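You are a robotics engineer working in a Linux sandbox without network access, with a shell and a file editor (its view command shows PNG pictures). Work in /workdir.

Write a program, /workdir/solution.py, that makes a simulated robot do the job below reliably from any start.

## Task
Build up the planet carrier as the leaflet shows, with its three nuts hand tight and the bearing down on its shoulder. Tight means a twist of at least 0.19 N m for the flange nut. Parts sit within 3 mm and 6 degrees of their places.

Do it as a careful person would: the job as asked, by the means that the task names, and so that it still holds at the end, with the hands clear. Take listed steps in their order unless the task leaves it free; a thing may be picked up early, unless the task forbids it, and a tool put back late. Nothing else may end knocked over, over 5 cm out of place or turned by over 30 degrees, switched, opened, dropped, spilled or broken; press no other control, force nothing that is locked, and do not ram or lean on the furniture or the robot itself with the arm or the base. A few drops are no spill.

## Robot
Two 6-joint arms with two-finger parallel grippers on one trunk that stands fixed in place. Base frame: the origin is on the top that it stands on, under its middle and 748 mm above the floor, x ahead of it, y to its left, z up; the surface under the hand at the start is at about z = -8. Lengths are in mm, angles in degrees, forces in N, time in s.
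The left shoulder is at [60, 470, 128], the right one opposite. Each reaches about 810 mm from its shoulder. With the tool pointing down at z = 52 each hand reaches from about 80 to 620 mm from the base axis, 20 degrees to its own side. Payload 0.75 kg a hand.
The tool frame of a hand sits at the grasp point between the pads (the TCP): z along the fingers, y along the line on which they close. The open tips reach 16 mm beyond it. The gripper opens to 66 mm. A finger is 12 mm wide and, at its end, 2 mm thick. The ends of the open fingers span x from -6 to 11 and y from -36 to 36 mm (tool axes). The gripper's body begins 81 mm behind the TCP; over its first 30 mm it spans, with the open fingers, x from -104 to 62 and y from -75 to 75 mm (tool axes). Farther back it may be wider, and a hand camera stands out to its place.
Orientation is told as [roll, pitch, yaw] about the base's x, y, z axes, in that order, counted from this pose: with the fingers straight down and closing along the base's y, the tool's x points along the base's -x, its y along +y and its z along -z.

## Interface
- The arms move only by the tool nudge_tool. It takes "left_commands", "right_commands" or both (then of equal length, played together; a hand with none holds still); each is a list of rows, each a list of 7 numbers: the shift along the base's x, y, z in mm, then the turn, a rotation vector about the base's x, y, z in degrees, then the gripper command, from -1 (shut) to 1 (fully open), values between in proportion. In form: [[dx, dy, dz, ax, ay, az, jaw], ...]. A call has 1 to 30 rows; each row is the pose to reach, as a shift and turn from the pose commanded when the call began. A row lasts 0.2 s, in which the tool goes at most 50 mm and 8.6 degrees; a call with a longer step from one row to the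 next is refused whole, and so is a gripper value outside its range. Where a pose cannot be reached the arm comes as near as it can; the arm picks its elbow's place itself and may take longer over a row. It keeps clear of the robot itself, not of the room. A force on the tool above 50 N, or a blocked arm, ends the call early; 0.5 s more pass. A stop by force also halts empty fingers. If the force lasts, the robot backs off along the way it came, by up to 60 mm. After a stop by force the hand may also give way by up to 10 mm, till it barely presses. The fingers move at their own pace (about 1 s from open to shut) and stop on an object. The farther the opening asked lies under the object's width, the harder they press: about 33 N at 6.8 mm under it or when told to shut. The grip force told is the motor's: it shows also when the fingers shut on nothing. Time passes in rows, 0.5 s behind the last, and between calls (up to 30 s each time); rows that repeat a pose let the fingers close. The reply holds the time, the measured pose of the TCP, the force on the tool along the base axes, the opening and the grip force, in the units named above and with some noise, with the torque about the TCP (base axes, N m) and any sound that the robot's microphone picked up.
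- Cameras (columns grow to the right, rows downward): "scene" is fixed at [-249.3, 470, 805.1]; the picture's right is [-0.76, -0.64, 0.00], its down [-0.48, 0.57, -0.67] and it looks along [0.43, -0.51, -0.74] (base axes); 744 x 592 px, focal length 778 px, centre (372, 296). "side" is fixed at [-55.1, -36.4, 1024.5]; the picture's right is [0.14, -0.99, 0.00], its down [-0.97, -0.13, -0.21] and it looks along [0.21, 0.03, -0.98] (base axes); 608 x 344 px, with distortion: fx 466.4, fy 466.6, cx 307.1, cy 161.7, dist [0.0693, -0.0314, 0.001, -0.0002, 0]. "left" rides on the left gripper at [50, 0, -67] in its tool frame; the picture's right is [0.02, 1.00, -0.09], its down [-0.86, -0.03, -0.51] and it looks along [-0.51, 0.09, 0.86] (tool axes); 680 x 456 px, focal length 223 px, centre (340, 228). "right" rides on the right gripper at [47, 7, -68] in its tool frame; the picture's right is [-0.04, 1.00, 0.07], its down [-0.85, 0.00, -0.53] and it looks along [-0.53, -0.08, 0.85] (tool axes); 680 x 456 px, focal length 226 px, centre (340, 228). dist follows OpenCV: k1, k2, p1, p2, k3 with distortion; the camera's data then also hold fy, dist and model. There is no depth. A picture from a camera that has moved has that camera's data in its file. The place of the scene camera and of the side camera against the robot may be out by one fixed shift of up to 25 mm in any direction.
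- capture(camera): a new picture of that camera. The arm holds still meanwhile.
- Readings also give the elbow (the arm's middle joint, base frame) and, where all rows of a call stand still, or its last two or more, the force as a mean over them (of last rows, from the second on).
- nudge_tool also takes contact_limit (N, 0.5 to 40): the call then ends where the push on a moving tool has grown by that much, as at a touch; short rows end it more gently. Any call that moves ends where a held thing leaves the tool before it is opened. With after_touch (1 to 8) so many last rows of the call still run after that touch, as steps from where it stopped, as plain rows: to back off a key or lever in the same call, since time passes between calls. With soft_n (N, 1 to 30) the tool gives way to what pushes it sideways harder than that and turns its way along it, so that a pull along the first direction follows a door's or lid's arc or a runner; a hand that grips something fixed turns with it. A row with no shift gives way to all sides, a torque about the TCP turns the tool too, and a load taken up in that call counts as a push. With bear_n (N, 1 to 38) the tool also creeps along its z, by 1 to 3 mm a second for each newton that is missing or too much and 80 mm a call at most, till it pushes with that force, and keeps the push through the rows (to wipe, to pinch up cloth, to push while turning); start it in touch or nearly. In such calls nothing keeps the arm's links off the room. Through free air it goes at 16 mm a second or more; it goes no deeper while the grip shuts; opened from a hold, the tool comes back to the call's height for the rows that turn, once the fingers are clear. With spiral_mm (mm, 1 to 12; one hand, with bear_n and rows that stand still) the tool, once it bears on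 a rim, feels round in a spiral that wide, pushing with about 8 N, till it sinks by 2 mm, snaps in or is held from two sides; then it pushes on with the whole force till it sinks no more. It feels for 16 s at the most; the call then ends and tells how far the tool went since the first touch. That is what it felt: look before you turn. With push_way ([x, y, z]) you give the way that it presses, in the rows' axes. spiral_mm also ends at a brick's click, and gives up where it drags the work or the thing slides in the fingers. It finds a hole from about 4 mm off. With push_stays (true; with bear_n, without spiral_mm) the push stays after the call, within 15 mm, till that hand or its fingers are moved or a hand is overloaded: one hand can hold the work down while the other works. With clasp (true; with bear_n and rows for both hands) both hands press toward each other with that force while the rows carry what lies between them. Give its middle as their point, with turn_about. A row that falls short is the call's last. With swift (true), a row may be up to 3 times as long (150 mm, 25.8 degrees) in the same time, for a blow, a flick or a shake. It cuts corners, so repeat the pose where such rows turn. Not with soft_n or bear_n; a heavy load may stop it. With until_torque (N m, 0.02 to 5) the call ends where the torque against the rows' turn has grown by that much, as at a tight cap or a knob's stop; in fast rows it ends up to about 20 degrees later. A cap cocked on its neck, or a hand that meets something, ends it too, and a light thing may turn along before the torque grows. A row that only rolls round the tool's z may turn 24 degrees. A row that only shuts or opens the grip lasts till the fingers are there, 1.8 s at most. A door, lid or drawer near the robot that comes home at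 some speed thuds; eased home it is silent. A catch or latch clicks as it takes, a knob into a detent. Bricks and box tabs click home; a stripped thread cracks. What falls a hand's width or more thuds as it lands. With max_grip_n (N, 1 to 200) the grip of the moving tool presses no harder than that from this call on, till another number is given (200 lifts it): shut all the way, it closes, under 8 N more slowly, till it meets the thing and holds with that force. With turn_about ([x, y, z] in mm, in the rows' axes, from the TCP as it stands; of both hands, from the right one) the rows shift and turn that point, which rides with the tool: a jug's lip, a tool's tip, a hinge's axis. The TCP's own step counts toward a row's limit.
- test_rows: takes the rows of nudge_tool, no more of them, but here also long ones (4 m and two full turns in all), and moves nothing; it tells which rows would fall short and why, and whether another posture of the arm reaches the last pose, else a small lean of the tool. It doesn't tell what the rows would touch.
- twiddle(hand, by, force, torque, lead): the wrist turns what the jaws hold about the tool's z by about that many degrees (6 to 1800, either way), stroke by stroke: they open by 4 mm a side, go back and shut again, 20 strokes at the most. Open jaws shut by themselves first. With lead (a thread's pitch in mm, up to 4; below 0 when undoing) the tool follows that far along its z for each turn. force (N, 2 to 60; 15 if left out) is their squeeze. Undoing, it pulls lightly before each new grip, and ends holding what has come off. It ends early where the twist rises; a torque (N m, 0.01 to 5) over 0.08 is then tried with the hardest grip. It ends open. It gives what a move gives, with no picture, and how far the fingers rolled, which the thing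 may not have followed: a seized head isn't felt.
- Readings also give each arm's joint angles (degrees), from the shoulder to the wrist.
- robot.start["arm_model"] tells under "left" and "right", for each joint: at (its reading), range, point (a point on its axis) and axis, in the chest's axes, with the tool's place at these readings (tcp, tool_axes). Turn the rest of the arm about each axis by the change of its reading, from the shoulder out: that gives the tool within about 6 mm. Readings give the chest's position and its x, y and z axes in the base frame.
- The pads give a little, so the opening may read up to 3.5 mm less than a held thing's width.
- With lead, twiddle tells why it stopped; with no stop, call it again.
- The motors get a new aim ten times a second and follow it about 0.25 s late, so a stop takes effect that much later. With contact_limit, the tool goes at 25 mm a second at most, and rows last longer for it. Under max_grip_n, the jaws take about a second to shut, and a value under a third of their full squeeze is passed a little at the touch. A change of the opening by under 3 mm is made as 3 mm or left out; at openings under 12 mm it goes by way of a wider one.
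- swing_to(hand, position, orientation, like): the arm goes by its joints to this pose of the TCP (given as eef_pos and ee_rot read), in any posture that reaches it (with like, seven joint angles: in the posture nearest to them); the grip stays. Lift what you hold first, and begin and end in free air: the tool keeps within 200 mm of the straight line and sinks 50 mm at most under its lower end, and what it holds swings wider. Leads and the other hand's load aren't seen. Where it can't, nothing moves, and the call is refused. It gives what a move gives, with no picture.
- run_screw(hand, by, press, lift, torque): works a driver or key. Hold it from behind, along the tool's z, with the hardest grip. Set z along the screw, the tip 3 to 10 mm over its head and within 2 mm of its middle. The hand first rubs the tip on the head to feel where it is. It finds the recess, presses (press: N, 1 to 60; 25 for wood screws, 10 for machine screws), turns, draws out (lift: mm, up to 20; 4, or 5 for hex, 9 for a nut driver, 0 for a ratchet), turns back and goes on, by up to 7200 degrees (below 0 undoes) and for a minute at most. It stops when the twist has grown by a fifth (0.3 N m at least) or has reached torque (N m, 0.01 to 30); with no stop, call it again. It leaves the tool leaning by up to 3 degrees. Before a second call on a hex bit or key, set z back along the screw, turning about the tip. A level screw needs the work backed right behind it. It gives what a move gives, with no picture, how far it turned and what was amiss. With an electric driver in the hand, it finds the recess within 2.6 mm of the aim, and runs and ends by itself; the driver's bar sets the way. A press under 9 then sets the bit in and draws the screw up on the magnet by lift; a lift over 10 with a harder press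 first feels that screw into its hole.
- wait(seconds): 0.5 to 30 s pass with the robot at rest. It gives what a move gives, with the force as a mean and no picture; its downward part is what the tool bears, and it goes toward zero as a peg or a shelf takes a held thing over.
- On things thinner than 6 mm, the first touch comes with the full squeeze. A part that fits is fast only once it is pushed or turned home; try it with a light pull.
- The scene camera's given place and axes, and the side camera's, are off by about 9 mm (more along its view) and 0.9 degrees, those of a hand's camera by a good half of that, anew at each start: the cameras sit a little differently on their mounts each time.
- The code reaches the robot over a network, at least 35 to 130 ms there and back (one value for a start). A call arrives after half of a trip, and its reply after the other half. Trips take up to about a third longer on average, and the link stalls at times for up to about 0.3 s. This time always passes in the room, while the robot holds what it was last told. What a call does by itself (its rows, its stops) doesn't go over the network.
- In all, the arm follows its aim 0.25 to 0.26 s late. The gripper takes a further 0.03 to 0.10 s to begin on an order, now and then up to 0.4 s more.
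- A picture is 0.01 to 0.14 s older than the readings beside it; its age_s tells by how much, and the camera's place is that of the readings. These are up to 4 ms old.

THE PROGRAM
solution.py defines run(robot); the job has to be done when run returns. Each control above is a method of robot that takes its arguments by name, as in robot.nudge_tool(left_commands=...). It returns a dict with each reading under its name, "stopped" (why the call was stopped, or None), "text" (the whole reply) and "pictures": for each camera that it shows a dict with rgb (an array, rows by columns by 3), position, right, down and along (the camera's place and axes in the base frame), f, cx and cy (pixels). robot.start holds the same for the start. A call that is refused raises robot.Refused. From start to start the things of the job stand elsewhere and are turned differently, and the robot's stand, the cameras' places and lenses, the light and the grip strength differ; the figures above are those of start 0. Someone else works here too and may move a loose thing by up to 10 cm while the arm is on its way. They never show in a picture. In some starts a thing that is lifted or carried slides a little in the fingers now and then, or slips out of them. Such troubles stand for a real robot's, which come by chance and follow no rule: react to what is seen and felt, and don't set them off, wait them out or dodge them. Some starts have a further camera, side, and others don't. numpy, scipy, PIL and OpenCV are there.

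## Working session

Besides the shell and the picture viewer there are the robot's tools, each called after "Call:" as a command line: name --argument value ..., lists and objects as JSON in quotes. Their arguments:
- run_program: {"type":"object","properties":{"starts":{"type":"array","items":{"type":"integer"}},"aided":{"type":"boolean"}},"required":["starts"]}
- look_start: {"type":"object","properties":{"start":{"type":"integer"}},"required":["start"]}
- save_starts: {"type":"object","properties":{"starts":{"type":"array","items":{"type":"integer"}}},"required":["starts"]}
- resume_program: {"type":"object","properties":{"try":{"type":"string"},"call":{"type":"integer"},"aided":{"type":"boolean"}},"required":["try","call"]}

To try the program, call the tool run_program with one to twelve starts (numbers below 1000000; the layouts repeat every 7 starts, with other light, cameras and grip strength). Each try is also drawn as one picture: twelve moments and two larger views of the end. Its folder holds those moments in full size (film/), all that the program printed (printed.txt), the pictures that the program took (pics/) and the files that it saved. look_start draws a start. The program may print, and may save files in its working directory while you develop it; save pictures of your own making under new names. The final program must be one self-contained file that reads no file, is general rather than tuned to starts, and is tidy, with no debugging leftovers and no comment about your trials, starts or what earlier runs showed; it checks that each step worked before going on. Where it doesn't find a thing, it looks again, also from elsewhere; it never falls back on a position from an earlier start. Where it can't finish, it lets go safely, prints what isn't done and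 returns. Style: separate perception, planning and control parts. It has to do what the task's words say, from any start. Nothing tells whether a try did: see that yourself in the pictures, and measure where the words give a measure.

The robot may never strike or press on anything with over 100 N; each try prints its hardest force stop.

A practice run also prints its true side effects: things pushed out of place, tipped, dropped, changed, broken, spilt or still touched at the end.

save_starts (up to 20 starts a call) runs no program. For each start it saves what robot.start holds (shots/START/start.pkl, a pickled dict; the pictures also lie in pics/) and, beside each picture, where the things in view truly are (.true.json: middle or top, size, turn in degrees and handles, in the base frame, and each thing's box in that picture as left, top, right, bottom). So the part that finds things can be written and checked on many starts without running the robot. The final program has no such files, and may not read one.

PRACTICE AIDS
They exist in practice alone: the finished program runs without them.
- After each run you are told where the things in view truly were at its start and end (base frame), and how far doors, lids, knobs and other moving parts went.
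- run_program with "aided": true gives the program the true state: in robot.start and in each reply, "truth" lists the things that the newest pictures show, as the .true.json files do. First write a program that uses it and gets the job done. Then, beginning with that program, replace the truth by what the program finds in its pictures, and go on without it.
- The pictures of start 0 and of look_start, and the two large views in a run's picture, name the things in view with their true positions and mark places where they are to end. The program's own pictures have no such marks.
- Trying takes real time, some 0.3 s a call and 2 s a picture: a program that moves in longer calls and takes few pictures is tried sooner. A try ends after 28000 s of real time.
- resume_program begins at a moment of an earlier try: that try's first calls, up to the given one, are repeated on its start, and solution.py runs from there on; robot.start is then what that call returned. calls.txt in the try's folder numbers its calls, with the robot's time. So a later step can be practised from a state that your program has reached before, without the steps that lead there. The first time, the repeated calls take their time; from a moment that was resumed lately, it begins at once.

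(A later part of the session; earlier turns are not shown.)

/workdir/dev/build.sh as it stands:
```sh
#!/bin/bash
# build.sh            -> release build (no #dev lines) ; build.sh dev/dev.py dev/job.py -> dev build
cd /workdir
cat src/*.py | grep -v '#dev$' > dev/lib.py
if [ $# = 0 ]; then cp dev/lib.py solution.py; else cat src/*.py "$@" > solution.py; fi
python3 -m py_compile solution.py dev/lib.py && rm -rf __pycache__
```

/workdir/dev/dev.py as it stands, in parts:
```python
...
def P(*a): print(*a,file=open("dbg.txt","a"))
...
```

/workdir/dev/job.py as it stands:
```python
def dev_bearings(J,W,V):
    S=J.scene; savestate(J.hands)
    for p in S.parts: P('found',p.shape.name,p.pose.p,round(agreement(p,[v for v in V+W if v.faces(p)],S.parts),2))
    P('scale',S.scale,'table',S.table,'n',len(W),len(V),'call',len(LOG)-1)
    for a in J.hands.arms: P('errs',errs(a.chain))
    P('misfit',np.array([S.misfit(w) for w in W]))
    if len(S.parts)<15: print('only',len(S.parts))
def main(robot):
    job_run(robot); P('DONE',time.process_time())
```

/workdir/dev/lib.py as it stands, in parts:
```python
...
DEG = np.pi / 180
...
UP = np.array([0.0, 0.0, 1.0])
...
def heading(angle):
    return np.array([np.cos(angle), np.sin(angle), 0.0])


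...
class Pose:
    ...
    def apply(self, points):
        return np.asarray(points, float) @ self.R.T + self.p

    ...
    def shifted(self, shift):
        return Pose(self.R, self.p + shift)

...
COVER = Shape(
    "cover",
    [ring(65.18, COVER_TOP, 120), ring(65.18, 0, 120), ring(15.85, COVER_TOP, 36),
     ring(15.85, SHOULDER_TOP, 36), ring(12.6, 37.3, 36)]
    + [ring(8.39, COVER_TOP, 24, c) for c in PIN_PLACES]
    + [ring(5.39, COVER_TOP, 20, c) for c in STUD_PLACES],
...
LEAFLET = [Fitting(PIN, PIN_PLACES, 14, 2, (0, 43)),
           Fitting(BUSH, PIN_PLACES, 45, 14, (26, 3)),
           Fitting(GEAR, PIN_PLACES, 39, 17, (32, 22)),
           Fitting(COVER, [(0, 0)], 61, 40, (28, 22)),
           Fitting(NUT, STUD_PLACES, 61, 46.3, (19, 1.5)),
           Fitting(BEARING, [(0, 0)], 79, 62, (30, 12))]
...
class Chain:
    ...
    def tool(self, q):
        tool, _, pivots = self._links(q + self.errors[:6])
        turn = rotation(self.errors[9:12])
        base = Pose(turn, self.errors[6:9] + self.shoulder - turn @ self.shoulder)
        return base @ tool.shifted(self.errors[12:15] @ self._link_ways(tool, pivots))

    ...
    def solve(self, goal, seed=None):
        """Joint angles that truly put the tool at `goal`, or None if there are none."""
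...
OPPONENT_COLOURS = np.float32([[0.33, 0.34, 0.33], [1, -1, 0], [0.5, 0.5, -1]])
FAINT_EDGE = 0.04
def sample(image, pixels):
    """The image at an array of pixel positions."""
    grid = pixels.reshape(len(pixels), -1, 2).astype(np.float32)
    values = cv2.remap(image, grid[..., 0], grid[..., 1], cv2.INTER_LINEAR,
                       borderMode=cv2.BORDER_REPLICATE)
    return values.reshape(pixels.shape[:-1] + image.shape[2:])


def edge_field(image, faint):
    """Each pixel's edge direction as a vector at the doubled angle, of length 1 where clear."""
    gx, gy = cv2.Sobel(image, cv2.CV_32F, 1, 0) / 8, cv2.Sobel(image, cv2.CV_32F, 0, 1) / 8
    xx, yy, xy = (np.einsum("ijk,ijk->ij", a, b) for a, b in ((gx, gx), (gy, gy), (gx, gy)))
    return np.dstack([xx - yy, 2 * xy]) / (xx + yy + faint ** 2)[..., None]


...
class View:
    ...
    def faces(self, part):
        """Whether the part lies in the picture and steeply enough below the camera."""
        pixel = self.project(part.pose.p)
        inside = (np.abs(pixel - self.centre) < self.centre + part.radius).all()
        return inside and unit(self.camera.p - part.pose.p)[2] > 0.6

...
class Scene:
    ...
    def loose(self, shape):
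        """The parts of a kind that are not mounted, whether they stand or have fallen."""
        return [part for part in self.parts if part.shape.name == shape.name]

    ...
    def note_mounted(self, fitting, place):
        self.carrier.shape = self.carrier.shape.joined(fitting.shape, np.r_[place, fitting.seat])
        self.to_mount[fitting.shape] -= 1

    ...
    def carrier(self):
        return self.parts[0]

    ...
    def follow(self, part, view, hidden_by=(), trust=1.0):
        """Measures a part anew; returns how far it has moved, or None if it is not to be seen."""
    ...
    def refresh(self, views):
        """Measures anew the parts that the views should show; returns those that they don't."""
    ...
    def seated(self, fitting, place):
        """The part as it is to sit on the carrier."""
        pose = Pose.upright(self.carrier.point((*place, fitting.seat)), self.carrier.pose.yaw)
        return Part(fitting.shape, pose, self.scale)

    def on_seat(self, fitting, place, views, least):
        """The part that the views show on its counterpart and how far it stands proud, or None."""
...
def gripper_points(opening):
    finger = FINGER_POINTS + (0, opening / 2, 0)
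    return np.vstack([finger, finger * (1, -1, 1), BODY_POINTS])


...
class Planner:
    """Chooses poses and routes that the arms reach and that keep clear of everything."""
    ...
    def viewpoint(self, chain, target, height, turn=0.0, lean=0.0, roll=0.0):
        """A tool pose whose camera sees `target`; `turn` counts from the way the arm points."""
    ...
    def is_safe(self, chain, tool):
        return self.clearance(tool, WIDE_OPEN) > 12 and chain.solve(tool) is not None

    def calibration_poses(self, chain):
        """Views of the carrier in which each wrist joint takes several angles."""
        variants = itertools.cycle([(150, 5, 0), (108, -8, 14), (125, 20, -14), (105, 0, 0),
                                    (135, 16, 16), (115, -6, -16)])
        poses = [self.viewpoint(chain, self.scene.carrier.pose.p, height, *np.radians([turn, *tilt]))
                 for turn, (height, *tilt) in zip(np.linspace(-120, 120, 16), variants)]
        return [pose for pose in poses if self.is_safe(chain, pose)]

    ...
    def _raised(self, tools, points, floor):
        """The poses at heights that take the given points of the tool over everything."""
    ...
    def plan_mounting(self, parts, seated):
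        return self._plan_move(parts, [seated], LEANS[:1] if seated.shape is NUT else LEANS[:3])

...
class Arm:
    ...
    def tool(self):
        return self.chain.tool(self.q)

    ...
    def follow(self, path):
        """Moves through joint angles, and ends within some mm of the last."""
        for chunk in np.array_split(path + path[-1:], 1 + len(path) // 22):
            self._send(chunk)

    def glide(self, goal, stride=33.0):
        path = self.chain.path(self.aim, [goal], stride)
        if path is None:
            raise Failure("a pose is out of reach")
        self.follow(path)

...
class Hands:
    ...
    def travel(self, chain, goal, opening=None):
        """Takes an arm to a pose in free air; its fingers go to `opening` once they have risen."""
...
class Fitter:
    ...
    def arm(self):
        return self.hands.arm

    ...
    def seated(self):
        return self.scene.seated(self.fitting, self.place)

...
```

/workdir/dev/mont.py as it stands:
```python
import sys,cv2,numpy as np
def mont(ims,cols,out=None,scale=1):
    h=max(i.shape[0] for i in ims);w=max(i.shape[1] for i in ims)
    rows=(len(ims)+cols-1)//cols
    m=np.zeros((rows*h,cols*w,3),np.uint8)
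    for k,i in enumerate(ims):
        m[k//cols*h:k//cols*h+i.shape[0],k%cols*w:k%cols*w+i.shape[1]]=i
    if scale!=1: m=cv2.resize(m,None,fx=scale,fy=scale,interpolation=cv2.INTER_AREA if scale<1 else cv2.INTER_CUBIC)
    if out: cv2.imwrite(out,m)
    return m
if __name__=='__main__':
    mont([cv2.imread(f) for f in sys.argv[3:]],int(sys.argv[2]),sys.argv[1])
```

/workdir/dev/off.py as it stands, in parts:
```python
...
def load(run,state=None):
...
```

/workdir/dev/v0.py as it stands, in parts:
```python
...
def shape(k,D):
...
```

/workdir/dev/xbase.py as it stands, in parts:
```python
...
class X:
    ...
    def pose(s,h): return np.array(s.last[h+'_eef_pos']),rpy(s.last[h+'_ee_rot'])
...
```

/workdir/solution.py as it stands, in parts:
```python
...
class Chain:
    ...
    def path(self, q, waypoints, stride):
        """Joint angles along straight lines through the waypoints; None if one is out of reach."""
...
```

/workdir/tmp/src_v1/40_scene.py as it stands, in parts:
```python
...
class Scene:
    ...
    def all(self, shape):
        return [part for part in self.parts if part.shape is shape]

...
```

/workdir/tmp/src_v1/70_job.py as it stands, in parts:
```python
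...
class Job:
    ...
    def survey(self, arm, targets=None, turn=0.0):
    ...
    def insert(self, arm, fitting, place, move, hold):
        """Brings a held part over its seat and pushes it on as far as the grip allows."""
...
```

```bash
cd /workdir; cat tmp/mem.txt; cat >> dev/dev.py <<'E'
def savestate(J):
    S=J.scene
    pickle.dump(([(a.chain.errors,a.chain.told_mount.R,a.chain.told_mount.p,a.aim) for a in J.arms],S.table,S.scale,[(p.shape.name,p.pose.R,p.pose.p) for p in S.parts],J.arms[0].robot.start['arm_model']),open('state.pkl','wb'))
E
cat > dev/names.py <<'E'
import dis,builtins,types,sys,re
src=open('/workdir/solution.py').read(); code=compile(src,'solution.py','exec'); G={}; exec(code,G)
def walk(c):
    yield c
    for k in c.co_consts:
        if isinstance(k,types.CodeType): yield from walk(k)
for c in walk(code):
    for i in dis.get_instructions(c):
        if i.opname=='LOAD_GLOBAL' and i.argval not in G and not hasattr(builtins,i.argval): print('UNDEFINED',i.argval,c.co_name)
if 'Spy' not in G:
    for n in set(re.findall(r'(?:def|class) (\w+)',src))|set(G):
        if not n.startswith('__') and len(re.findall(r'\b'+n+r'\b',src))<2 and n!='run': print('UNUSED',n)
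E
sed -i 's/^python3 -m py_compile.*/python3 -B dev\/names.py/' dev/build.sh
grep -h "calibrated\|SWING\|STOP" runs/017*/dbg.txt
cat > tmp/t15.py <<'E'
import sys; sys.path.insert(0,'dev')
from off import *
run=sys.argv[1]; L=pickle.load(open(f'runs/{run}/log.pkl','rb'))
for i,(n,k,d) in enumerate(L):
    if n=='swing_to': print(i,n,np.round(k['position'],1),np.round(k['orientation'],1),d[k['hand']+'_eef_pos'],d[k['hand']+'_ee_rot'],L[i-1][2][k['hand']+'_eef_pos'],L[i-1][2][k['hand']+'_ee_rot'],d['time_s']-L[i-1][2]['time_s'])
last=None
for i,(n,k,d) in enumerate(L):
    for t in d.get('truth') or []:
        if t['name']=='leaflet' and (t['centre'],t['yaw'])!=last: last=(t['centre'],t['yaw']); print(i,t)
E
python3 tmp/t15.py 017_start2
```

```text
00:15:56 347 3636 13/0.3 12/0.3 5/0.0 4/0.0 3/0.0 3/0.0
00:17:56 1783 2199 391/6.7 387/6.6 383/7.6 383/7.6 16/0.3 15/0.5
calibrated 8 8 0.2294720097708529 1.3399568627377765
calibrated 11 11 0.27784355995069854 1.2877590169746924
calibrated 8 8 0.8270265686305878 1.6181580656897414
calibrated 13 13 0.22202161476968738 1.30677045581205
calibrated 14 14 0.31904200034105623 1.5191859572842734
calibrated 12 12 0.2822027490187376 1.8378332670708684
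calibrated 11 11 0.3036522770160559 1.1029342105536912
calibrated 10 10 0.2671966190800389 1.1715044315108558
calibrated 13 13 0.28134496249604124 1.5857875913306607
2 swing_to [190.  291.3 200. ] [  0.   -0.  -53.9] [190.4, 292.1, 200.1] [-0.2, 0.2, -53.9] [192.9, 291.1, 204.8] [-0.8, -0.3, -53.4] 0.8000000000000003
4 swing_to [ 190.  -291.5  200. ] [-0.  -0.  53.9] [190.4, -292.8, 199.6] [0.2, 0.1, 53.7] [189.1, -291.1, 208.5] [1.1, -0.2, 53.7] 0.7999999999999998
0 {'name': 'leaflet', 'centre': [417.0, 145.0, 117.0], 'size': [394.0, 181.0, 249.0], 'yaw': -72.0, 'tilt': 0, 'foot_top_z': [-7.0, 242.0]}
45 {'name': 'leaflet', 'centre': [417.0, 145.0, 117.0], 'size': [394.0, 181.0, 249.0], 'yaw': -73.0, 'tilt': 0, 'foot_top_z': [-7.0, 242.0]}
```

```bash
cd /workdir && cat > tmp/t16.py <<'E'
import sys; sys.path.insert(0,'dev')
from off import *
run=sys.argv[1]; L=pickle.load(open(f'runs/{run}/log.pkl','rb'))
for i in range(int(sys.argv[2]),int(sys.argv[3])):
    n,k,d=L[i]
    if n=='capture': print(i,n); continue
    h=k.get('hand') or ('left' if 'left_commands' in k else 'right')
    print(i,n[:5],h[0],len(k.get(h+'_commands',[])),d['time_s'],d[h+'_eef_pos'],d[h+'_ee_rot'],d[h+'_ft_force'],d[h+'_torque'][2],d[h+'_opening'],d.get('sound') or '',(d['stopped'] or '')[:60])
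E
python3 tmp/t16.py 017_start2 8 50; ls runs/017_start2/pics | grep png | sed -n 5,30p | tr '\n' ' '
```

```text
8 capture
9 nudge l 5 17.3 [224.7, 14.5, 83.5] [11.7, -9.8, -178.0] [2.6, -6.3, -0.1] 0.02 66.0  
10 capture
11 nudge l 6 19.2 [216.4, -3.8, 87.7] [-3.0, -0.9, -147.0] [-2.7, 7.1, -0.8] -0.06 66.0  
12 capture
13 nudge l 5 20.9 [171.7, -0.7, 108.2] [11.5, 17.6, -131.5] [0.4, -6.3, 0.4] -0.03 66.0  
14 capture
15 nudge l 7 23.1 [256.1, 5.5, 101.5] [-18.5, -6.4, -115.0] [-3.9, 8.0, -1.2] 0.02 66.0  
16 capture
17 nudge l 5 24.8 [217.5, 5.2, 121.6] [-3.6, 7.3, -100.0] [1.3, -3.4, -1.2] -0.06 66.0  
18 capture
19 nudge l 5 26.5 [186.2, 22.6, 80.7] [12.2, -4.0, -82.5] [1.4, -6.6, -0.3] -0.04 66.0  
20 capture
21 nudge l 6 28.5 [206.8, 16.2, 88.1] [-0.4, 3.3, -51.4] [-2.1, 4.9, -0.7] -0.03 66.0  
22 capture
23 nudge l 6 30.4 [194.3, 52.4, 92.9] [-14.1, -3.6, -19.3] [1.7, -4.5, -0.2] -0.08 66.0  
24 capture
25 nudge l 5 32.1 [197.8, 17.2, 132.1] [1.6, 7.6, -3.3] [-2.5, 6.2, -1.4] -0.03 66.0  
26 capture
27 nudge l 5 33.9 [185.6, -16.6, 90.4] [17.0, -5.1, 12.2] [-2.3, 9.6, -1.5] -0.05 66.0  
28 capture
29 nudge l 7 36.0 [204.1, 52.5, 105.1] [-12.1, 20.7, 29.7] [3.3, -4.4, 0.5] -0.02 66.0  
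30 capture
31 nudge l 5 37.8 [190.1, 9.7, 86.3] [3.2, 0.2, 45.1] [-1.8, 5.8, 0.0] -0.02 66.0  
32 capture
33 nudge l 18 42.4 [285.7, 109.3, 120.4] [-2.5, 15.3, -61.9] [-2.3, 0.7, -2.4] 0.04 66.0  
34 capture
35 nudge l 7 44.5 [178.1, 105.8, 123.1] [-2.6, 15.1, -76.3] [2.1, -5.6, 0.2] -0.03 66.0  
36 capture
37 nudge l 7 46.6 [61.7, 120.9, 125.8] [-1.2, 15.2, -69.6] [2.1, -4.7, -0.3] -0.05 66.0  
38 capture
39 nudge l 7 48.7 [56.1, 223.7, 128.4] [-2.7, 14.4, -94.8] [0.3, -3.7, 0.2] 0.01 66.0  
40 capture
41 nudge l 7 50.8 [163.5, 230.1, 128.5] [-2.5, 14.3, -70.9] [-1.7, 2.9, -2.1] -0.01 66.0  
42 capture
43 nudge l 7 52.9 [283.0, 226.2, 128.9] [-3.0, 13.3, -75.6] [-2.3, 3.4, -1.3] 0.07 66.0  
44 capture
45 nudge l 7 55.0 [296.1, 346.2, 129.0] [-3.3, 12.6, -78.4] [3.6, -2.8, 0.1] 0.05 66.0  
46 capture
47 nudge l 13 58.5 [209.4, 354.5, 134.0] [-0.8, 6.7, -7.3] [1.9, -1.3, 1.1] -0.06 66.0  
48 nudge l 13 61.7 [252.6, 455.8, 131.7] [0.2, 14.2, 71.1] [-2.6, 0.1, -0.8] -0.08 66.0  
49 capture
007_left.png 010_left.png 012_left.png 014_left.png 017_left.png 019_left.png 021_left.png 024_left.png 026_left.png 028_left.png 031_left.png 033_left.png 035_left.png 038_left.png 040_left.png 043_left.png 045_left.png 047_left.png 050_left.png 052_left.png 054_left.png 058_left.png 061_left.png 063_left.png 067_right.png 069_right.png 
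```

View /workdir/runs/017_start2/film.png

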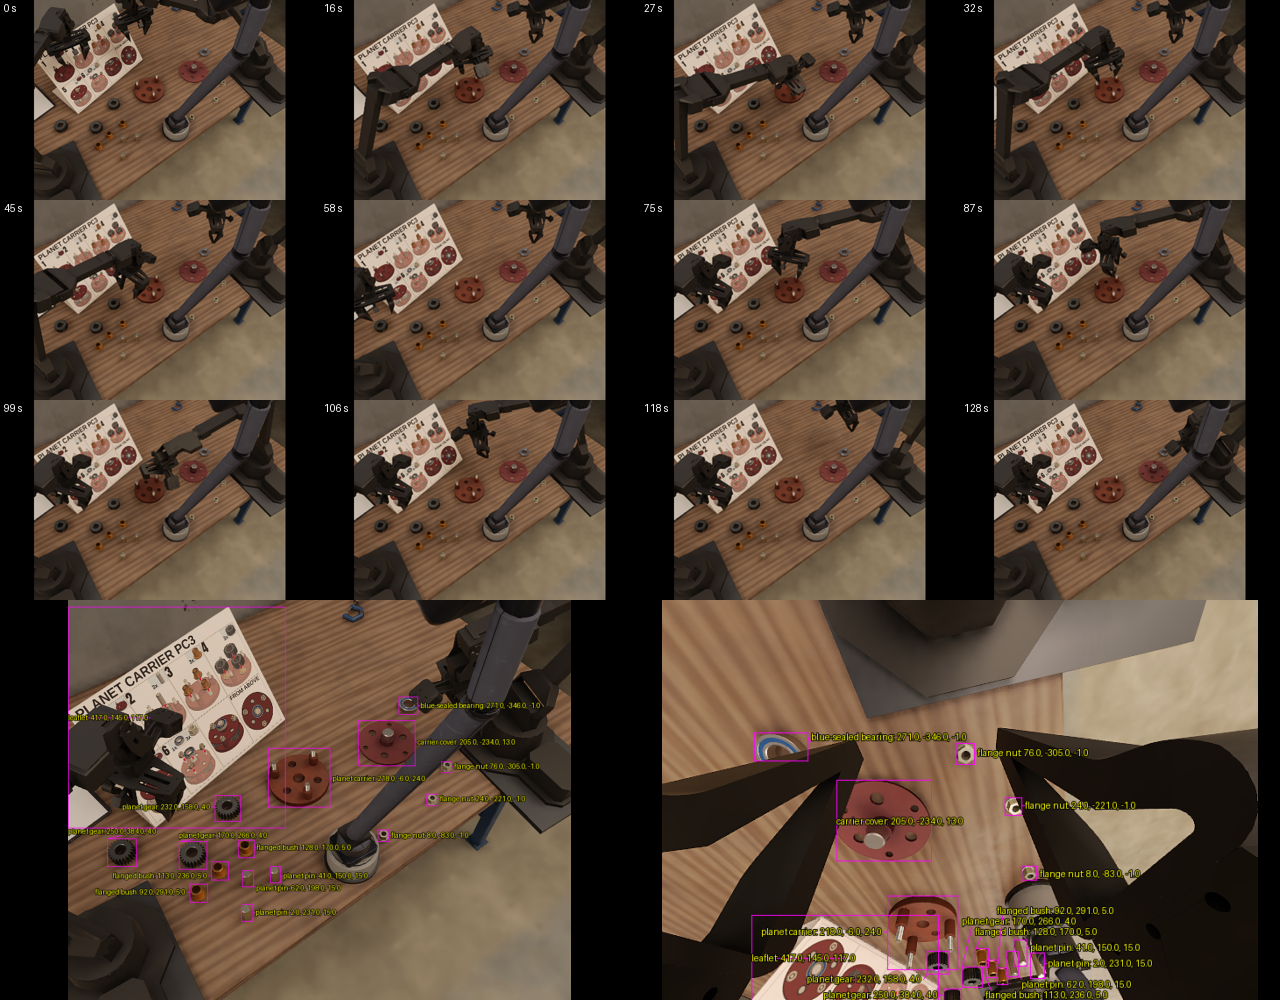

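```bash
cd /workdir && cat > dev/ed.py <<'E'
class F:
    def __init__(s,n):
        import glob
        s.p=glob.glob(f'/workdir/src/{n}*.py')[0] if not n.endswith('.py') else '/workdir/'+n; s.s=open(s.p).read()
    def __call__(s,a,b):
        assert a in s.s,('MISSING',a)
        s.s=s.s.replace(a,b); open(s.p,'w').write(s.s)
    def between(s,a,b,new):
        i=s.s.index(a); j=s.s.index(b,i+1); s.s=s.s[:i]+new+s.s[j:]; open(s.p,'w').write(s.s)
E
python3 - <<'E'
import sys; sys.path.insert(0,'dev')
from ed import F
f=F('70')
f('''        poses, known = self.planner.calibration_poses(chain), len(views)
        for pose in poses:
            if pose is poses[0]:
                self.hands.travel(chain, pose)
            else:
                self.hands.arm.glide(pose)
''','''        known = len(views)
        for count, pose in enumerate(self.planner.calibration_poses(chain)):
            if count:
                self.hands.arm.glide(pose)
            else:
                self.hands.travel(chain, pose)
''')
f("P('calibrated', len(poses),","P('calibrated', count + 1,")
f=F('50')
f.between("        poses = [self.viewpoint(chain, self.scene.carrier","    def survey_poses",'''        for turn, (height, *tilt) in zip(np.linspace(-120, 120, 16), variants):
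            pose = self.viewpoint(chain, self.scene.carrier.pose.p, height, *np.radians([turn, *tilt]))
            if self.is_safe(chain, pose):
                yield pose

''')
f=F('30')
f('''FAINT_EDGE = 0.04
''','''FAINT_EDGE = 0.04
STEP = np.float32(1 / 4096)  # of images that are kept as 16-bit integers
''')
f('''        self.image = cv2.transform(np.log(smooth + 20), OPPONENT_COLOURS)
''','''        image = cv2.transform(np.log(smooth + 20), OPPONENT_COLOURS)
''')
f('''        self.field = cv2.GaussianBlur(edge_field(self.image, 0.03), (0, 0), 1) * self.free[..., None]
''','''        field = cv2.GaussianBlur(edge_field(image), (0, 0), 1) * self.free[..., None]
        self.image, self.field = np.int16(image / STEP), np.int16(field / STEP)
''')
f("def edge_field(image, faint):","def edge_field(image):")
f("(xx + yy + faint ** 2)","(xx + yy + (0.75 * FAINT_EDGE) ** 2)")
f("return cv2.remap(self.field, x, y, cv2.INTER_LINEAR)","return cv2.remap(self.field, x, y, cv2.INTER_LINEAR) * STEP")
f("one, two = sample(self.image, line + aside), sample(self.image, line - aside)","one, two = sample(self.image, line + aside) * STEP, sample(self.image, line - aside) * STEP")
f("plane = cv2.warpPerspective(self.image, warp, size, flags=flags)","plane = cv2.warpPerspective(self.image, warp, size, flags=flags) * STEP")
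f("edge_field(plane, 0.03)","edge_field(plane)")
E
dev/build.sh dev/dev.py dev/job.py
cat > tmp/t17.py <<'E'
import sys; sys.path.insert(0,'dev')
from off import *
# false positives of on_seat on an empty carrier; refresh scores
L,ch,S,mk=load('016_start3')
V=[mk(i) for i in mk.all[:45:2]]
V=[v for v in V if v.faces(S.carrier)]
import lib
def score(f,pl,views):
    lo,hi=0,1
    for t in (.45,.4,.35,.3,.25,.2):
        if S.on_seat(f,pl,views,t): return t
    return 0
f=LEAFLET[0]
print([score(f,pl,[v]) for v in V for pl in f.places])
print([score(f,pl,V[i:i+3]) for i in range(0,len(V)-2,2) for pl in f.places])
print([p.shape.name for p in S.refresh(V[:3])],[p.shape.name for p in S.refresh(V[3:6])],[p.shape.name for p in S.refresh(V[9:12])])
import os
ov=[int(x.split('_')[0]) for x in sorted(os.listdir('runs/016_start3/ov')) if 'seat' in x]
names=[l.split()[1] for l in open('runs/016_start3/dbg.txt') if l.startswith('on_seat')]
for fi,f in enumerate(LEAFLET[:4]):
    last=[o for o,n in zip(ov,names) if n==f.shape.name][-1]
    for pl in f.places: S.note_mounted(f,pl)
    v=mk(last); S.follow(S.carrier,v)
    for g in LEAFLET[fi+1:fi+2+(fi==3)]: print(g.shape.name,[score(g,pl,[v]) for pl in g.places])
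E
python3 tmp/t17.py
```

```text
Traceback (most recent call last):
  File "/workdir/tmp/t17.py", line 5, in <module>
    V=[mk(i) for i in mk.all[:45:2]]
       ~~^^^
  File "/workdir/dev/off.py", line 22, in mk
    v=View(pic,ch[h],q,rd[h+'_opening']); v.rgb=np.asarray(pic['rgb']); v.n=i; v.hand=h
  File "/workdir/dev/lib.py", line 553, in __init__
    covered = np.zeros(self.image.shape[:2], np.uint8)
                       ^^^^^^^^^^
AttributeError: 'View' object has no attribute 'image'
```

```bash
cd /workdir && sed -i 's/covered = np.zeros(self.image.shape/covered = np.zeros(image.shape/' src/30_vision.py && dev/build.sh dev/dev.py dev/job.py && python3 tmp/t17.py
```

```text
[0, 0, 0, 0, 0, 0, 0, 0, 0.2, 0, 0, 0.25, 0, 0, 0, 0.2, 0.45, 0, 0, 0, 0, 0.2, 0, 0, 0, 0, 0, 0, 0, 0, 0, 0, 0, 0, 0, 0, 0, 0, 0.45, 0, 0.2, 0.45, 0, 0.2, 0.2, 0, 0, 0, 0, 0, 0, 0, 0, 0]
[0, 0, 0, 0, 0, 0, 0, 0, 0, 0, 0, 0, 0, 0, 0, 0, 0, 0, 0, 0, 0.2, 0, 0, 0]
[] [] []
bush [0, 0, 0]
gear [0, 0, 0]
cover [0]
nut [0, 0, 0]
bearing [0]
```

Call:
run_program --starts '[1,2,5,6]' --aided true

```text
start 1: the program ran to its end; ended at 1020 s after 727 calls; force stops 0; side effects: none; picture: runs/018_start1/film.png
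truly, at the start (base frame, mm): planet pin middle [77.0, 27.0, 17.0], turned -42.0 degrees; flanged bush middle [149.0, 44.0, 8.0], turned -101.0 degrees; planet gear middle [273.0, 51.0, 7.0], turned -43.0 degrees; planet pin middle [197.0, 217.0, 17.0], turned -94.0 degrees; flanged bush middle [104.0, 110.0, 8.0], turned -68.0 degrees; planet gear middle [281.0, 183.0, 7.0], turned -81.0 degrees; planet pin middle [39.0, 90.0, 17.0], turned -62.0 degrees; flanged bush middle [7.0, 217.0, 8.0], turned -81.0 degrees; planet gear middle [178.0, 269.0, 7.0], turned -17.0 degrees; carrier cover middle [295.0, -251.0, 15.0], turned -59.0 degrees; blue-sealed bearing middle [216.0, -459.0, 2.0], turned -51.0 degrees; flange nut middle [54.0, -96.0, 2.0], turned -101.0 degrees; flange nut middle [33.0, -261.0, 2.0], turned -54.0 degrees; flange nut middle [120.0, -237.0, 2.0], turned -95.0 degrees; planet carrier middle [230.0, -57.0, 25.0], turned -105.0 degrees; leaflet middle [522.0, -101.0, 127.0], turned -92.0 degrees
truly, at the end (base frame, mm): planet pin middle [203.0, -84.0, 18.0], turned 35.0 degrees; flanged bush middle [268.0, -65.0, 21.0], turned -117.0 degrees; planet gear middle [259.0, 14.0, 15.0], turned -1.0 degrees; planet pin middle [268.0, -65.0, 18.0], turned 32.0 degrees; flanged bush middle [219.0, -19.0, 21.0], turned -1.0 degrees; planet gear middle [281.0, 183.0, 7.0], turned -81.0 degrees; planet pin middle [219.0, -19.0, 18.0], turned -76.0 degrees; flanged bush middle [203.0, -84.0, 21.0], turned 155.0 degrees; planet gear middle [178.0, 269.0, 7.0], turned -17.0 degrees; carrier cover middle [295.0, -251.0, 15.0], turned -59.0 degrees; blue-sealed bearing middle [216.0, -459.0, 2.0], turned -51.0 degrees; flange nut middle [54.0, -96.0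, 2.0], turned -101.0 degrees; flange nut middle [33.0, -261.0, 2.0], turned -54.0 degrees; flange nut middle [120.0, -237.0, 2.0], turned -95.0 degrees; planet carrier middle [230.0, -56.0, 25.0], turned -104.0 degrees; leaflet middle [522.0, -101.0, 127.0], turned -92.0 degrees
153 help pin Shape
246 help pin Shape
552 the arm stopped in row 10 (right hand): the held thing left the tool; 
Stopped, because a gear is nowhere to be seen. Not mounted: 1 x cover, 1 x bearing, 3 x gear, 3 x nut.

start 2: the program ran to its end; ended at 1541 s after 1204 calls; force stops 0; side effects: none; picture: runs/018_start2/film.png
truly, at the start (base frame, mm): planet pin middle [41.0, 150.0, 15.0], turned -67.0 degrees; flanged bush middle [128.0, 170.0, 5.0], turned -100.0 degrees; planet gear middle [232.0, 158.0, 4.0], turned -69.0 degrees; planet pin middle [62.0, 198.0, 15.0], turned -106.0 degrees; flanged bush middle [113.0, 236.0, 5.0], turned -108.0 degrees; planet gear middle [170.0, 266.0, 4.0], turned -87.0 degrees; planet pin middle [2.0, 231.0, 15.0], turned -112.0 degrees; flanged bush middle [92.0, 291.0, 5.0], turned -117.0 degrees; planet gear middle [250.0, 384.0, 4.0], turned -37.0 degrees; carrier cover middle [205.0, -234.0, 13.0], turned -73.0 degrees; blue-sealed bearing middle [271.0, -346.0, -1.0], turned -78.0 degrees; flange nut middle [8.0, -83.0, -1.0], turned -34.0 degrees; flange nut middle [24.0, -221.0, -1.0], turned -81.0 degrees; flange nut middle [76.0, -305.0, -1.0], turned -127.0 degrees; leaflet middle [417.0, 145.0, 117.0], turned -72.0 degrees; planet carrier middle [218.0, -6.0, 24.0], turned -99.0 degrees
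truly, at the end (base frame, mm): planet pin middle [204.0, 33.0, 17.0], turned -25.0 degrees; flanged bush middle [259.0, -12.0, 19.0], turned -106.0 degrees; planet gear middle [259.0, -12.0, 21.0], turned -93.0 degrees; planet pin middle [259.0, -12.0, 17.0], turned -93.0 degrees; flanged bush middle [192.0, -37.0, 19.0], turned -68.0 degrees; planet gear middle [204.0, 33.0, 21.0], turned -43.0 degrees; planet pin middle [192.0, -37.0, 17.0], turned -71.0 degrees; flanged bush middle [204.0, 33.0, 19.0], turned -55.0 degrees; planet gear middle [192.0, -37.0, 21.0], turned -12.0 degrees; carrier cover middle [219.0, -5.0, 53.0], turned -99.0 degrees; blue-sealed bearing middle [219.0, -5.0, 61.0], turned -78.0 degrees; flange nut middle [237.0, -54.0, 46.0], turned 141.0 degrees; flange nut middle [252.0, 35.0, 46.0], turned 169.0 degrees; flange nut middle [167.0, 3.0, 46.0], turned 109.0 degrees; leaflet middle [418.0, 146.0, 117.0], turned -73.0 degrees; planet carrier middle [219.0, -5.0, 24.0], turned -99.0 degrees
323 the bush has moved
tamp gear 16.4
tamp gear 16.6
tamp gear 17.4
twist 0.29
twist 0.39
964 help nut Shape
twist 0.48
tamp bearing 9.9
The carrier is built up.

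start 5: the program ran to its end; ended at 1012 s after 786 calls; force stops 0; side effects: none; picture: runs/018_start5/film.png
truly, at the start (base frame, mm): planet pin middle [74.0, 164.0, 16.0], turned -116.0 degrees; flanged bush middle [226.0, 139.0, 6.0], turned -114.0 degrees; planet gear middle [300.0, 132.0, 5.0], turned -80.0 degrees; planet pin middle [74.0, 220.0, 16.0], turned -96.0 degrees; flanged bush middle [0.0, 213.0, 6.0], turned -68.0 degrees; planet gear middle [299.0, 252.0, 5.0], turned -86.0 degrees; planet pin middle [177.0, 230.0, 16.0], turned -98.0 degrees; flanged bush middle [74.0, 314.0, 6.0], turned -44.0 degrees; planet gear middle [178.0, 384.0, 5.0], turned -71.0 degrees; carrier cover middle [262.0, -213.0, 14.0], turned -49.0 degrees; blue-sealed bearing middle [319.0, -336.0, 0.0], turned -115.0 degrees; flange nut middle [85.0, -39.0, 0.0], turned -84.0 degrees; flange nut middle [29.0, -179.0, 0.0], turned -86.0 degrees; flange nut middle [40.0, -224.0, 0.0], turned -92.0 degrees; planet carrier middle [213.0, 14.0, 25.0], turned -95.0 degrees; leaflet middle [492.0, 93.0, 126.0], turned -81.0 degrees
truly, at the end (base frame, mm): planet pin middle [196.0, 52.0, 18.0], turned -62.0 degrees; flanged bush middle [256.0, 9.0, 21.0], turned -130.0 degrees; planet gear middle [256.0, 9.0, 23.0], turned -94.0 degrees; planet pin middle [189.0, -21.0, 18.0], turned -62.0 degrees; flanged bush middle [195.0, 52.0, 21.0], turned -91.0 degrees; planet gear middle [195.0, 53.0, 23.0], turned -25.0 degrees; planet pin middle [256.0, 9.0, 18.0], turned -115.0 degrees; flanged bush middle [189.0, -21.0, 21.0], turned 13.0 degrees; planet gear middle [189.0, -21.0, 23.0], turned -74.0 degrees; carrier cover middle [262.0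, -213.0, 14.0], turned -49.0 degrees; blue-sealed bearing middle [319.0, -336.0, 0.0], turned -115.0 degrees; flange nut middle [85.0, -39.0, 0.0], turned -84.0 degrees; flange nut middle [29.0, -179.0, 0.0], turned -86.0 degrees; flange nut middle [40.0, -224.0, 0.0], turned -92.0 degrees; planet carrier middle [213.0, 13.0, 25.0], turned -95.0 degrees; leaflet middle [492.0, 93.0, 126.0], turned -81.0 degrees
369 the bush has moved
tamp gear 14.7
tamp gear 16.4
675 the arm has no way there
685 the arm has no way there
695 the arm has no way there
705 the arm has no way there
715 the arm has no way there
725 the arm has no way there
735 the arm has no way there
745 the arm has no way there
755 the arm has no way there
765 the arm has no way there
775 the arm has no way there
785 the arm has no way there
Stopped, because the arm has no way there. Not mounted: 1 x cover, 1 x bearing, 3 x nut.

start 6: the program ran to its end; ended at 1371 s after 1086 calls; force stops 0; side effects: none; picture: runs/018_start6/film.png
truly, at the start (base frame, mm): planet pin middle [72.0, 182.0, 16.0], turned -97.0 degrees; flanged bush middle [188.0, 120.0, 6.0], turned -78.0 degrees; planet gear middle [270.0, 146.0, 5.0], turned -85.0 degrees; planet pin middle [18.0, 145.0, 16.0], turned -72.0 degrees; flanged bush middle [126.0, 262.0, 6.0], turned -107.0 degrees; planet gear middle [270.0, 254.0, 5.0], turned -109.0 degrees; planet pin middle [93.0, 219.0, 16.0], turned -135.0 degrees; flanged bush middle [112.0, 324.0, 6.0], turned -75.0 degrees; planet gear middle [319.0, 343.0, 5.0], turned -48.0 degrees; carrier cover middle [248.0, -206.0, 14.0], turned -89.0 degrees; blue-sealed bearing middle [191.0, -341.0, 0.0], turned -95.0 degrees; flange nut middle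 [73.0, -130.0, 1.0], turned -95.0 degrees; flange nut middle [23.0, -129.0, 1.0], turned -123.0 degrees; flange nut middle [23.0, -180.0, 1.0], turned -128.0 degrees; planet carrier middle [175.0, -30.0, 24.0], turned -74.0 degrees; leaflet middle [453.0, 61.0, 135.0], turned -93.0 degrees
truly, at the end (base frame, mm): planet pin middle [219.0, -29.0, 18.0], turned -95.0 degrees; flanged bush middle [218.0, -29.0, 20.0], turned -100.0 degrees; planet gear middle [218.0, -29.0, 22.0], turned -116.0 degrees; planet pin middle [160.0, -66.0, 18.0], turned -81.0 degrees; flanged bush middle [157.0, 3.0, 20.0], turned -155.0 degrees; planet gear middle [156.0, 4.0, 22.0], turned -57.0 degrees; planet pin middle [157.0, 4.0, 18.0], turned -173.0 degrees; flanged bush middle [160.0, -66.0, 20.0], turned -52.0 degrees; planet gear middle [160.0, -66.0, 22.0], turned -5.0 degrees; carrier cover middle [178.0, -31.0, 53.0], turned -87.0 degrees; blue-sealed bearing middle [179.0, -31.0, 61.0], turned -62.0 degrees; flange nut middle [202.0, 15.0, 46.0], turned -99.0 degrees; flange nut middle [206.0, -74.0, 46.0], turned -37.0 degrees; flange nut middle [127.0, -32.0, 46.0], turned 143.0 degrees; planet carrier middle [178.0, -30.0, 24.0], turned -88.0 degrees; leaflet middle [453.0, 61.0, 135.0], turned -93.0 degrees
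tamp gear 15.6
tamp gear 16.2
tamp gear 15.1
twist 0.3
twist 0.3
twist 0.29
tamp bearing 9.1
The carrier is built up.
```

```bash
cd /workdir; tail -4 tmp/mem.txt; grep -h DONE runs/018*/dbg.txt; python3 tmp/t15.py 018_start2 | grep leaflet | cut -c1-130; grep -n -B12 -m1 "no way there" runs/018_start5/dbg.txt; grep "tighten\|stroke\|range\|tamped" runs/018_start6/dbg.txt | cut -c1-100
```

```text
00:57:56 453 3530 160/3.7 15/0.2 13/0.3 13/0.3 5/0.0 4/0.0
00:59:56 445 3538 161/3.6 15/0.2 13/0.3 13/0.3 5/0.0 4/0.0
01:01:56 336 3646 15/0.2 13/0.3 13/0.3 5/0.0 4/0.0 3/0.0
01:03:56 338 3644 13/0.3 12/0.3 5/0.0 4/0.0 3/0.0 3/0.0
DONE 283.961918019
DONE 85.861179514
DONE 85.147597093
DONE 58.617308228
0 {'name': 'leaflet', 'centre': [417.0, 145.0, 117.0], 'size': [394.0, 181.0, 249.0], 'yaw': -72.0, 'tilt': 0, 'foot_top_z': [-7.0
45 {'name': 'leaflet', 'centre': [418.0, 146.0, 117.0], 'size': [394.0, 181.0, 249.0], 'yaw': -73.0, 'tilt': 0, 'foot_top_z': [-7.
275-  press [ 0.   0.2 -4.5] 4.0 7.1 50.8
276-  press [-0.2  0.1 -7.4] 6.8 9.6 50.8
277-  press [  0.2   0.3 -13.1] 8.1 9.0 50.8
278-  press [ -0.3   0.4 -16.5] 7.1 9.8 50.8
279-  press [  0.1   0.3 -19.4] 6.1 10.3 50.8
280-  press [ -0.    0.  -20.4] 7.0 12.2 50.8
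281-  press [ -0.1   0.  -20.4] 6.8 12.4 50.8
282-pressed -0.5
283-follow carrier [ 0.09 -0.19 -0.15] -0.0 0.64 0.64
284-on_seat gear -0.19 0.8 0.3
285-follow carrier [-0.27  0.1   0.17] -0.0 0.66 0.66
286-on_seat gear -0.11 0.84 0.3
287:FAILURE 675 the arm has no way there
tamped [  0.13  -0.9  -15.8 ]
tamped [  0.04   1.39 -16.01]
tamped [  0.31   1.61 -15.66]
range -165.21596099574333 164.78403900425664
stroke 739 164 -1.7 0.08 15.8
stroke 744 164 -0.3 0.09 15.8
stroke 749 164 0.5 0.02 15.8
stroke 754 164 4.4 0.08 15.8
stroke 760 164 1.2 0.09 15.8
stroke 766 164 0.1 0.08 15.8
stroke 771 11 -1.3 -0.27 15.8
 tighten 14.3 [196.8  23.9  60.6] 15.9 0.26 0.055 16.0
 tighten 17.1 [197.1  24.3  60.5] 12.1 0.3 0.055 16.0
 tighten 19.2 [197.2  24.5  60.5] 15.0 0.36 0.055 16.0
range -34.11392633118947 165.8860736688103
stroke 837 166 -1.6 0.07 15.8
stroke 847 165 -1.1 0.06 15.8
stroke 852 165 -0.3 0.06 15.8
stroke 857 165 0.8 0.09 15.8
stroke 862 165 -1.1 0.04 15.8
stroke 867 165 0.8 0.08 15.8
stroke 873 165 0.0 0.07 15.8
stroke 878 166 -0.8 0.08 15.8
stroke 883 166 -0.2 0.06 15.8
stroke 888 166 -0.3 0.07 15.8
stroke 896 81 -0.5 -0.33 15.8
 tighten 83.7 [131.  -35.8  60.6] 12.7 0.24 0.045 16.0
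 tighten 86.0 [131.1 -35.5  60.5] 11.7 0.33 0.045 16.0
 tighten 88.8 [131.3 -35.5  60.5] 12.0 0.2 0.045 16.0
 tighten 91.1 [131.3 -35.7  60.4] 12.9 0.35 0.045 16.0
range -163.46865327713786 161.53134672286208
stroke 956 161 1.0 0.06 15.8
stroke 965 160 -1.5 0.06 15.8
stroke 972 161 -1.4 0.06 15.8
stroke 977 161 -0.1 0.03 15.8
stroke 982 161 -0.5 0.07 15.8
stroke 988 161 -2.2 0.06 15.8
stroke 996 -44 0.3 -0.2 15.8
 tighten -43.5 [208.7 -70.5  61.1] 12.6 0.2 0.03 16.0
 tighten -41.1 [208.8 -70.   60.8] 13.7 0.32 0.03 16.0
tamped [-0.15 -1.06 -9.29]
```

View /workdir/runs/018_start1/film.png

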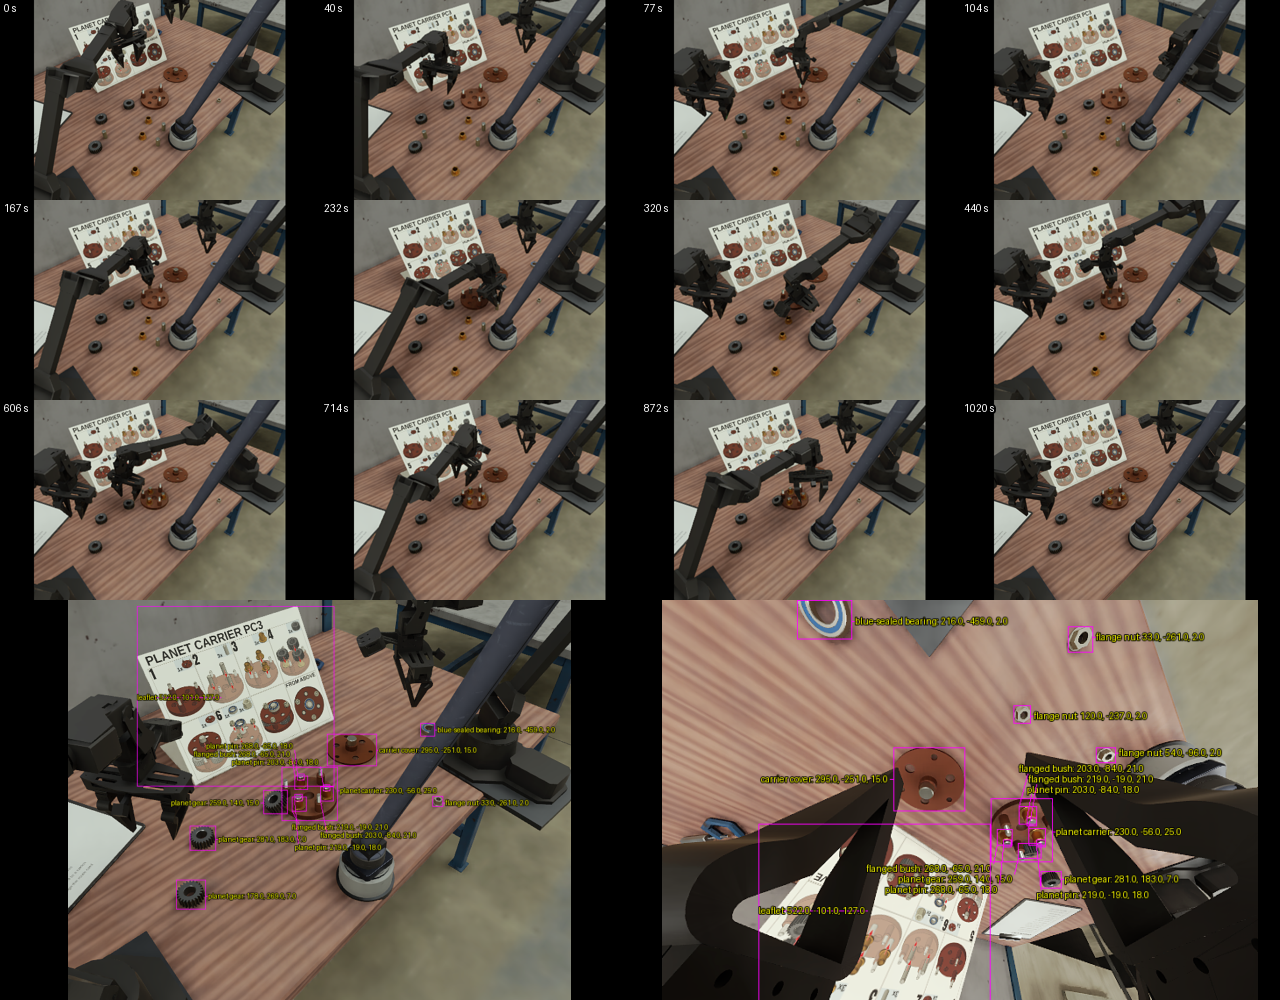

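```bash
cd /workdir
cat > tmp/t18.py <<'E'
import sys; sys.path.insert(0,'dev')
from off import *
L,ch,S,mk=load('018_start2')
print(ch['left'].limits/DEG)
print([(i,t['yaw']) for i in range(0,50) for t in (L[i][2].get('truth') or []) if t['name']=='leaflet'])
n=heading((-72+90)*DEG); a=heading(-72*DEG); foot=np.array([417,145,0])-90.5*n
for i in list(range(1,50)):
    if L[i][0]!='nudge_tool' or 'left_commands' not in L[i][1]: continue
    T=ch['left'].tool(mk.q(i,'left')[0]); p=T.apply(gripper_points(66)); b=(p-foot)@n; ok=np.abs((p-foot)@a)<197
    ang=np.where(ok,np.arctan2(p[:,2]+7,b),3)/DEG; j=ang.argmin(); print(i,round(ang[j]),round(b[j]),round(p[j,2]),end=' | ')
print()
L,ch,S,mk=load('018_start5')
for f in LEAFLET[:3]:
    for pl in f.places: S.parts.remove(S.loose(f.shape)[0]); S.note_mounted(f,pl)
Pl=Planner(S); c=ch['right']; q=mk.q(675,'right')[0]; print(q/DEG)
m=Pl.plan_mounting(S.loose(COVER),S.seated(LEAFLET[3],(0,0))); g=(m.part.pose@m.grip).shifted(UP*42); print(c.solve(g)/DEG, m.chain is c)
line=c.path(q,[g],33.); tools=Pl._raised([c.tool(x) for x in [q]+line],gripper_points(66),95.)
for t in tools: print(t.p,c.solve(t) is None)
E
python3 tmp/t18.py; python3 - <<'E'
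import sys; sys.path.insert(0,'/workdir/dev')
from mont import *
mont([cv2.imread(f'/workdir/shots/{k}/pics/000_{c}.png') for k,c in ((2,'scene'),(2,'side'),(4,'scene'),(6,'scene'))],2,'/workdir/tmp/m.jpg',0.8)
E
```

```text
[[-175.  175.]
 [-104.   70.]
 [   2.  178.]
 [-175.  175.]
 [-105.  126.]
 [-175.  175.]]
[(0, -72.0), (1, -72.0), (2, -72.0), (3, -72.0), (4, -72.0), (5, -72.0), (6, -72.0), (7, -72.0), (8, -72.0), (9, -72.0), (10, -72.0), (11, -72.0), (12, -72.0), (13, -72.0), (14, -72.0), (15, -72.0), (16, -72.0), (17, -72.0), (18, -72.0), (19, -72.0), (20, -72.0), (21, -72.0), (22, -72.0), (23, -72.0), (24, -72.0), (25, -72.0), (26, -72.0), (27, -72.0), (28, -72.0), (29, -72.0), (30, -72.0), (31, -72.0), (32, -72.0), (33, -72.0), (34, -72.0), (35, -72.0), (36, -72.0), (37, -72.0), (38, -72.0), (39, -72.0), (40, -72.0), (41, -72.0), (42, -72.0), (43, -72.0), (44, -72.0), (45, -73.0), (46, -73.0), (47, -73.0)]
1 84 33 290 | 5 104 -68 271 | 7 106 -74 252 | 9 95 -24 259 | 11 103 -67 288 | 13 117 -131 249 | 15 79 35 177 | 17 99 -37 239 | 19 115 -99 202 | 21 97 -26 199 | 23 89 2 238 | 25 90 -1 273 | 27 103 -65 266 | 29 79 40 211 | 31 95 -22 239 | 33 73 55 169 | 35 106 -73 245 | 37 121 -207 331 | 39 118 -179 334 | 41 100 -39 211 | 43 71 63 182 | 45 59 96 155 | 47 75 54 203 | 48 172 27 191 | 
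[65.92 44.7  47.71  6.64 98.2  37.25]
[ 51.98   1.72 118.12  -0.91  59.97  49.22] True
[248.37  10.55 105.67] False
[250.56 -21.24 105.65] False
[252.74 -53.03 105.61] False
[254.92 -84.82 105.56] False
[ 257.1  -116.6   105.48] False
[ 259.28 -148.39  105.39] False
[ 261.46 -180.18  105.28] False
[ 263.65 -211.96  105.16] False
```

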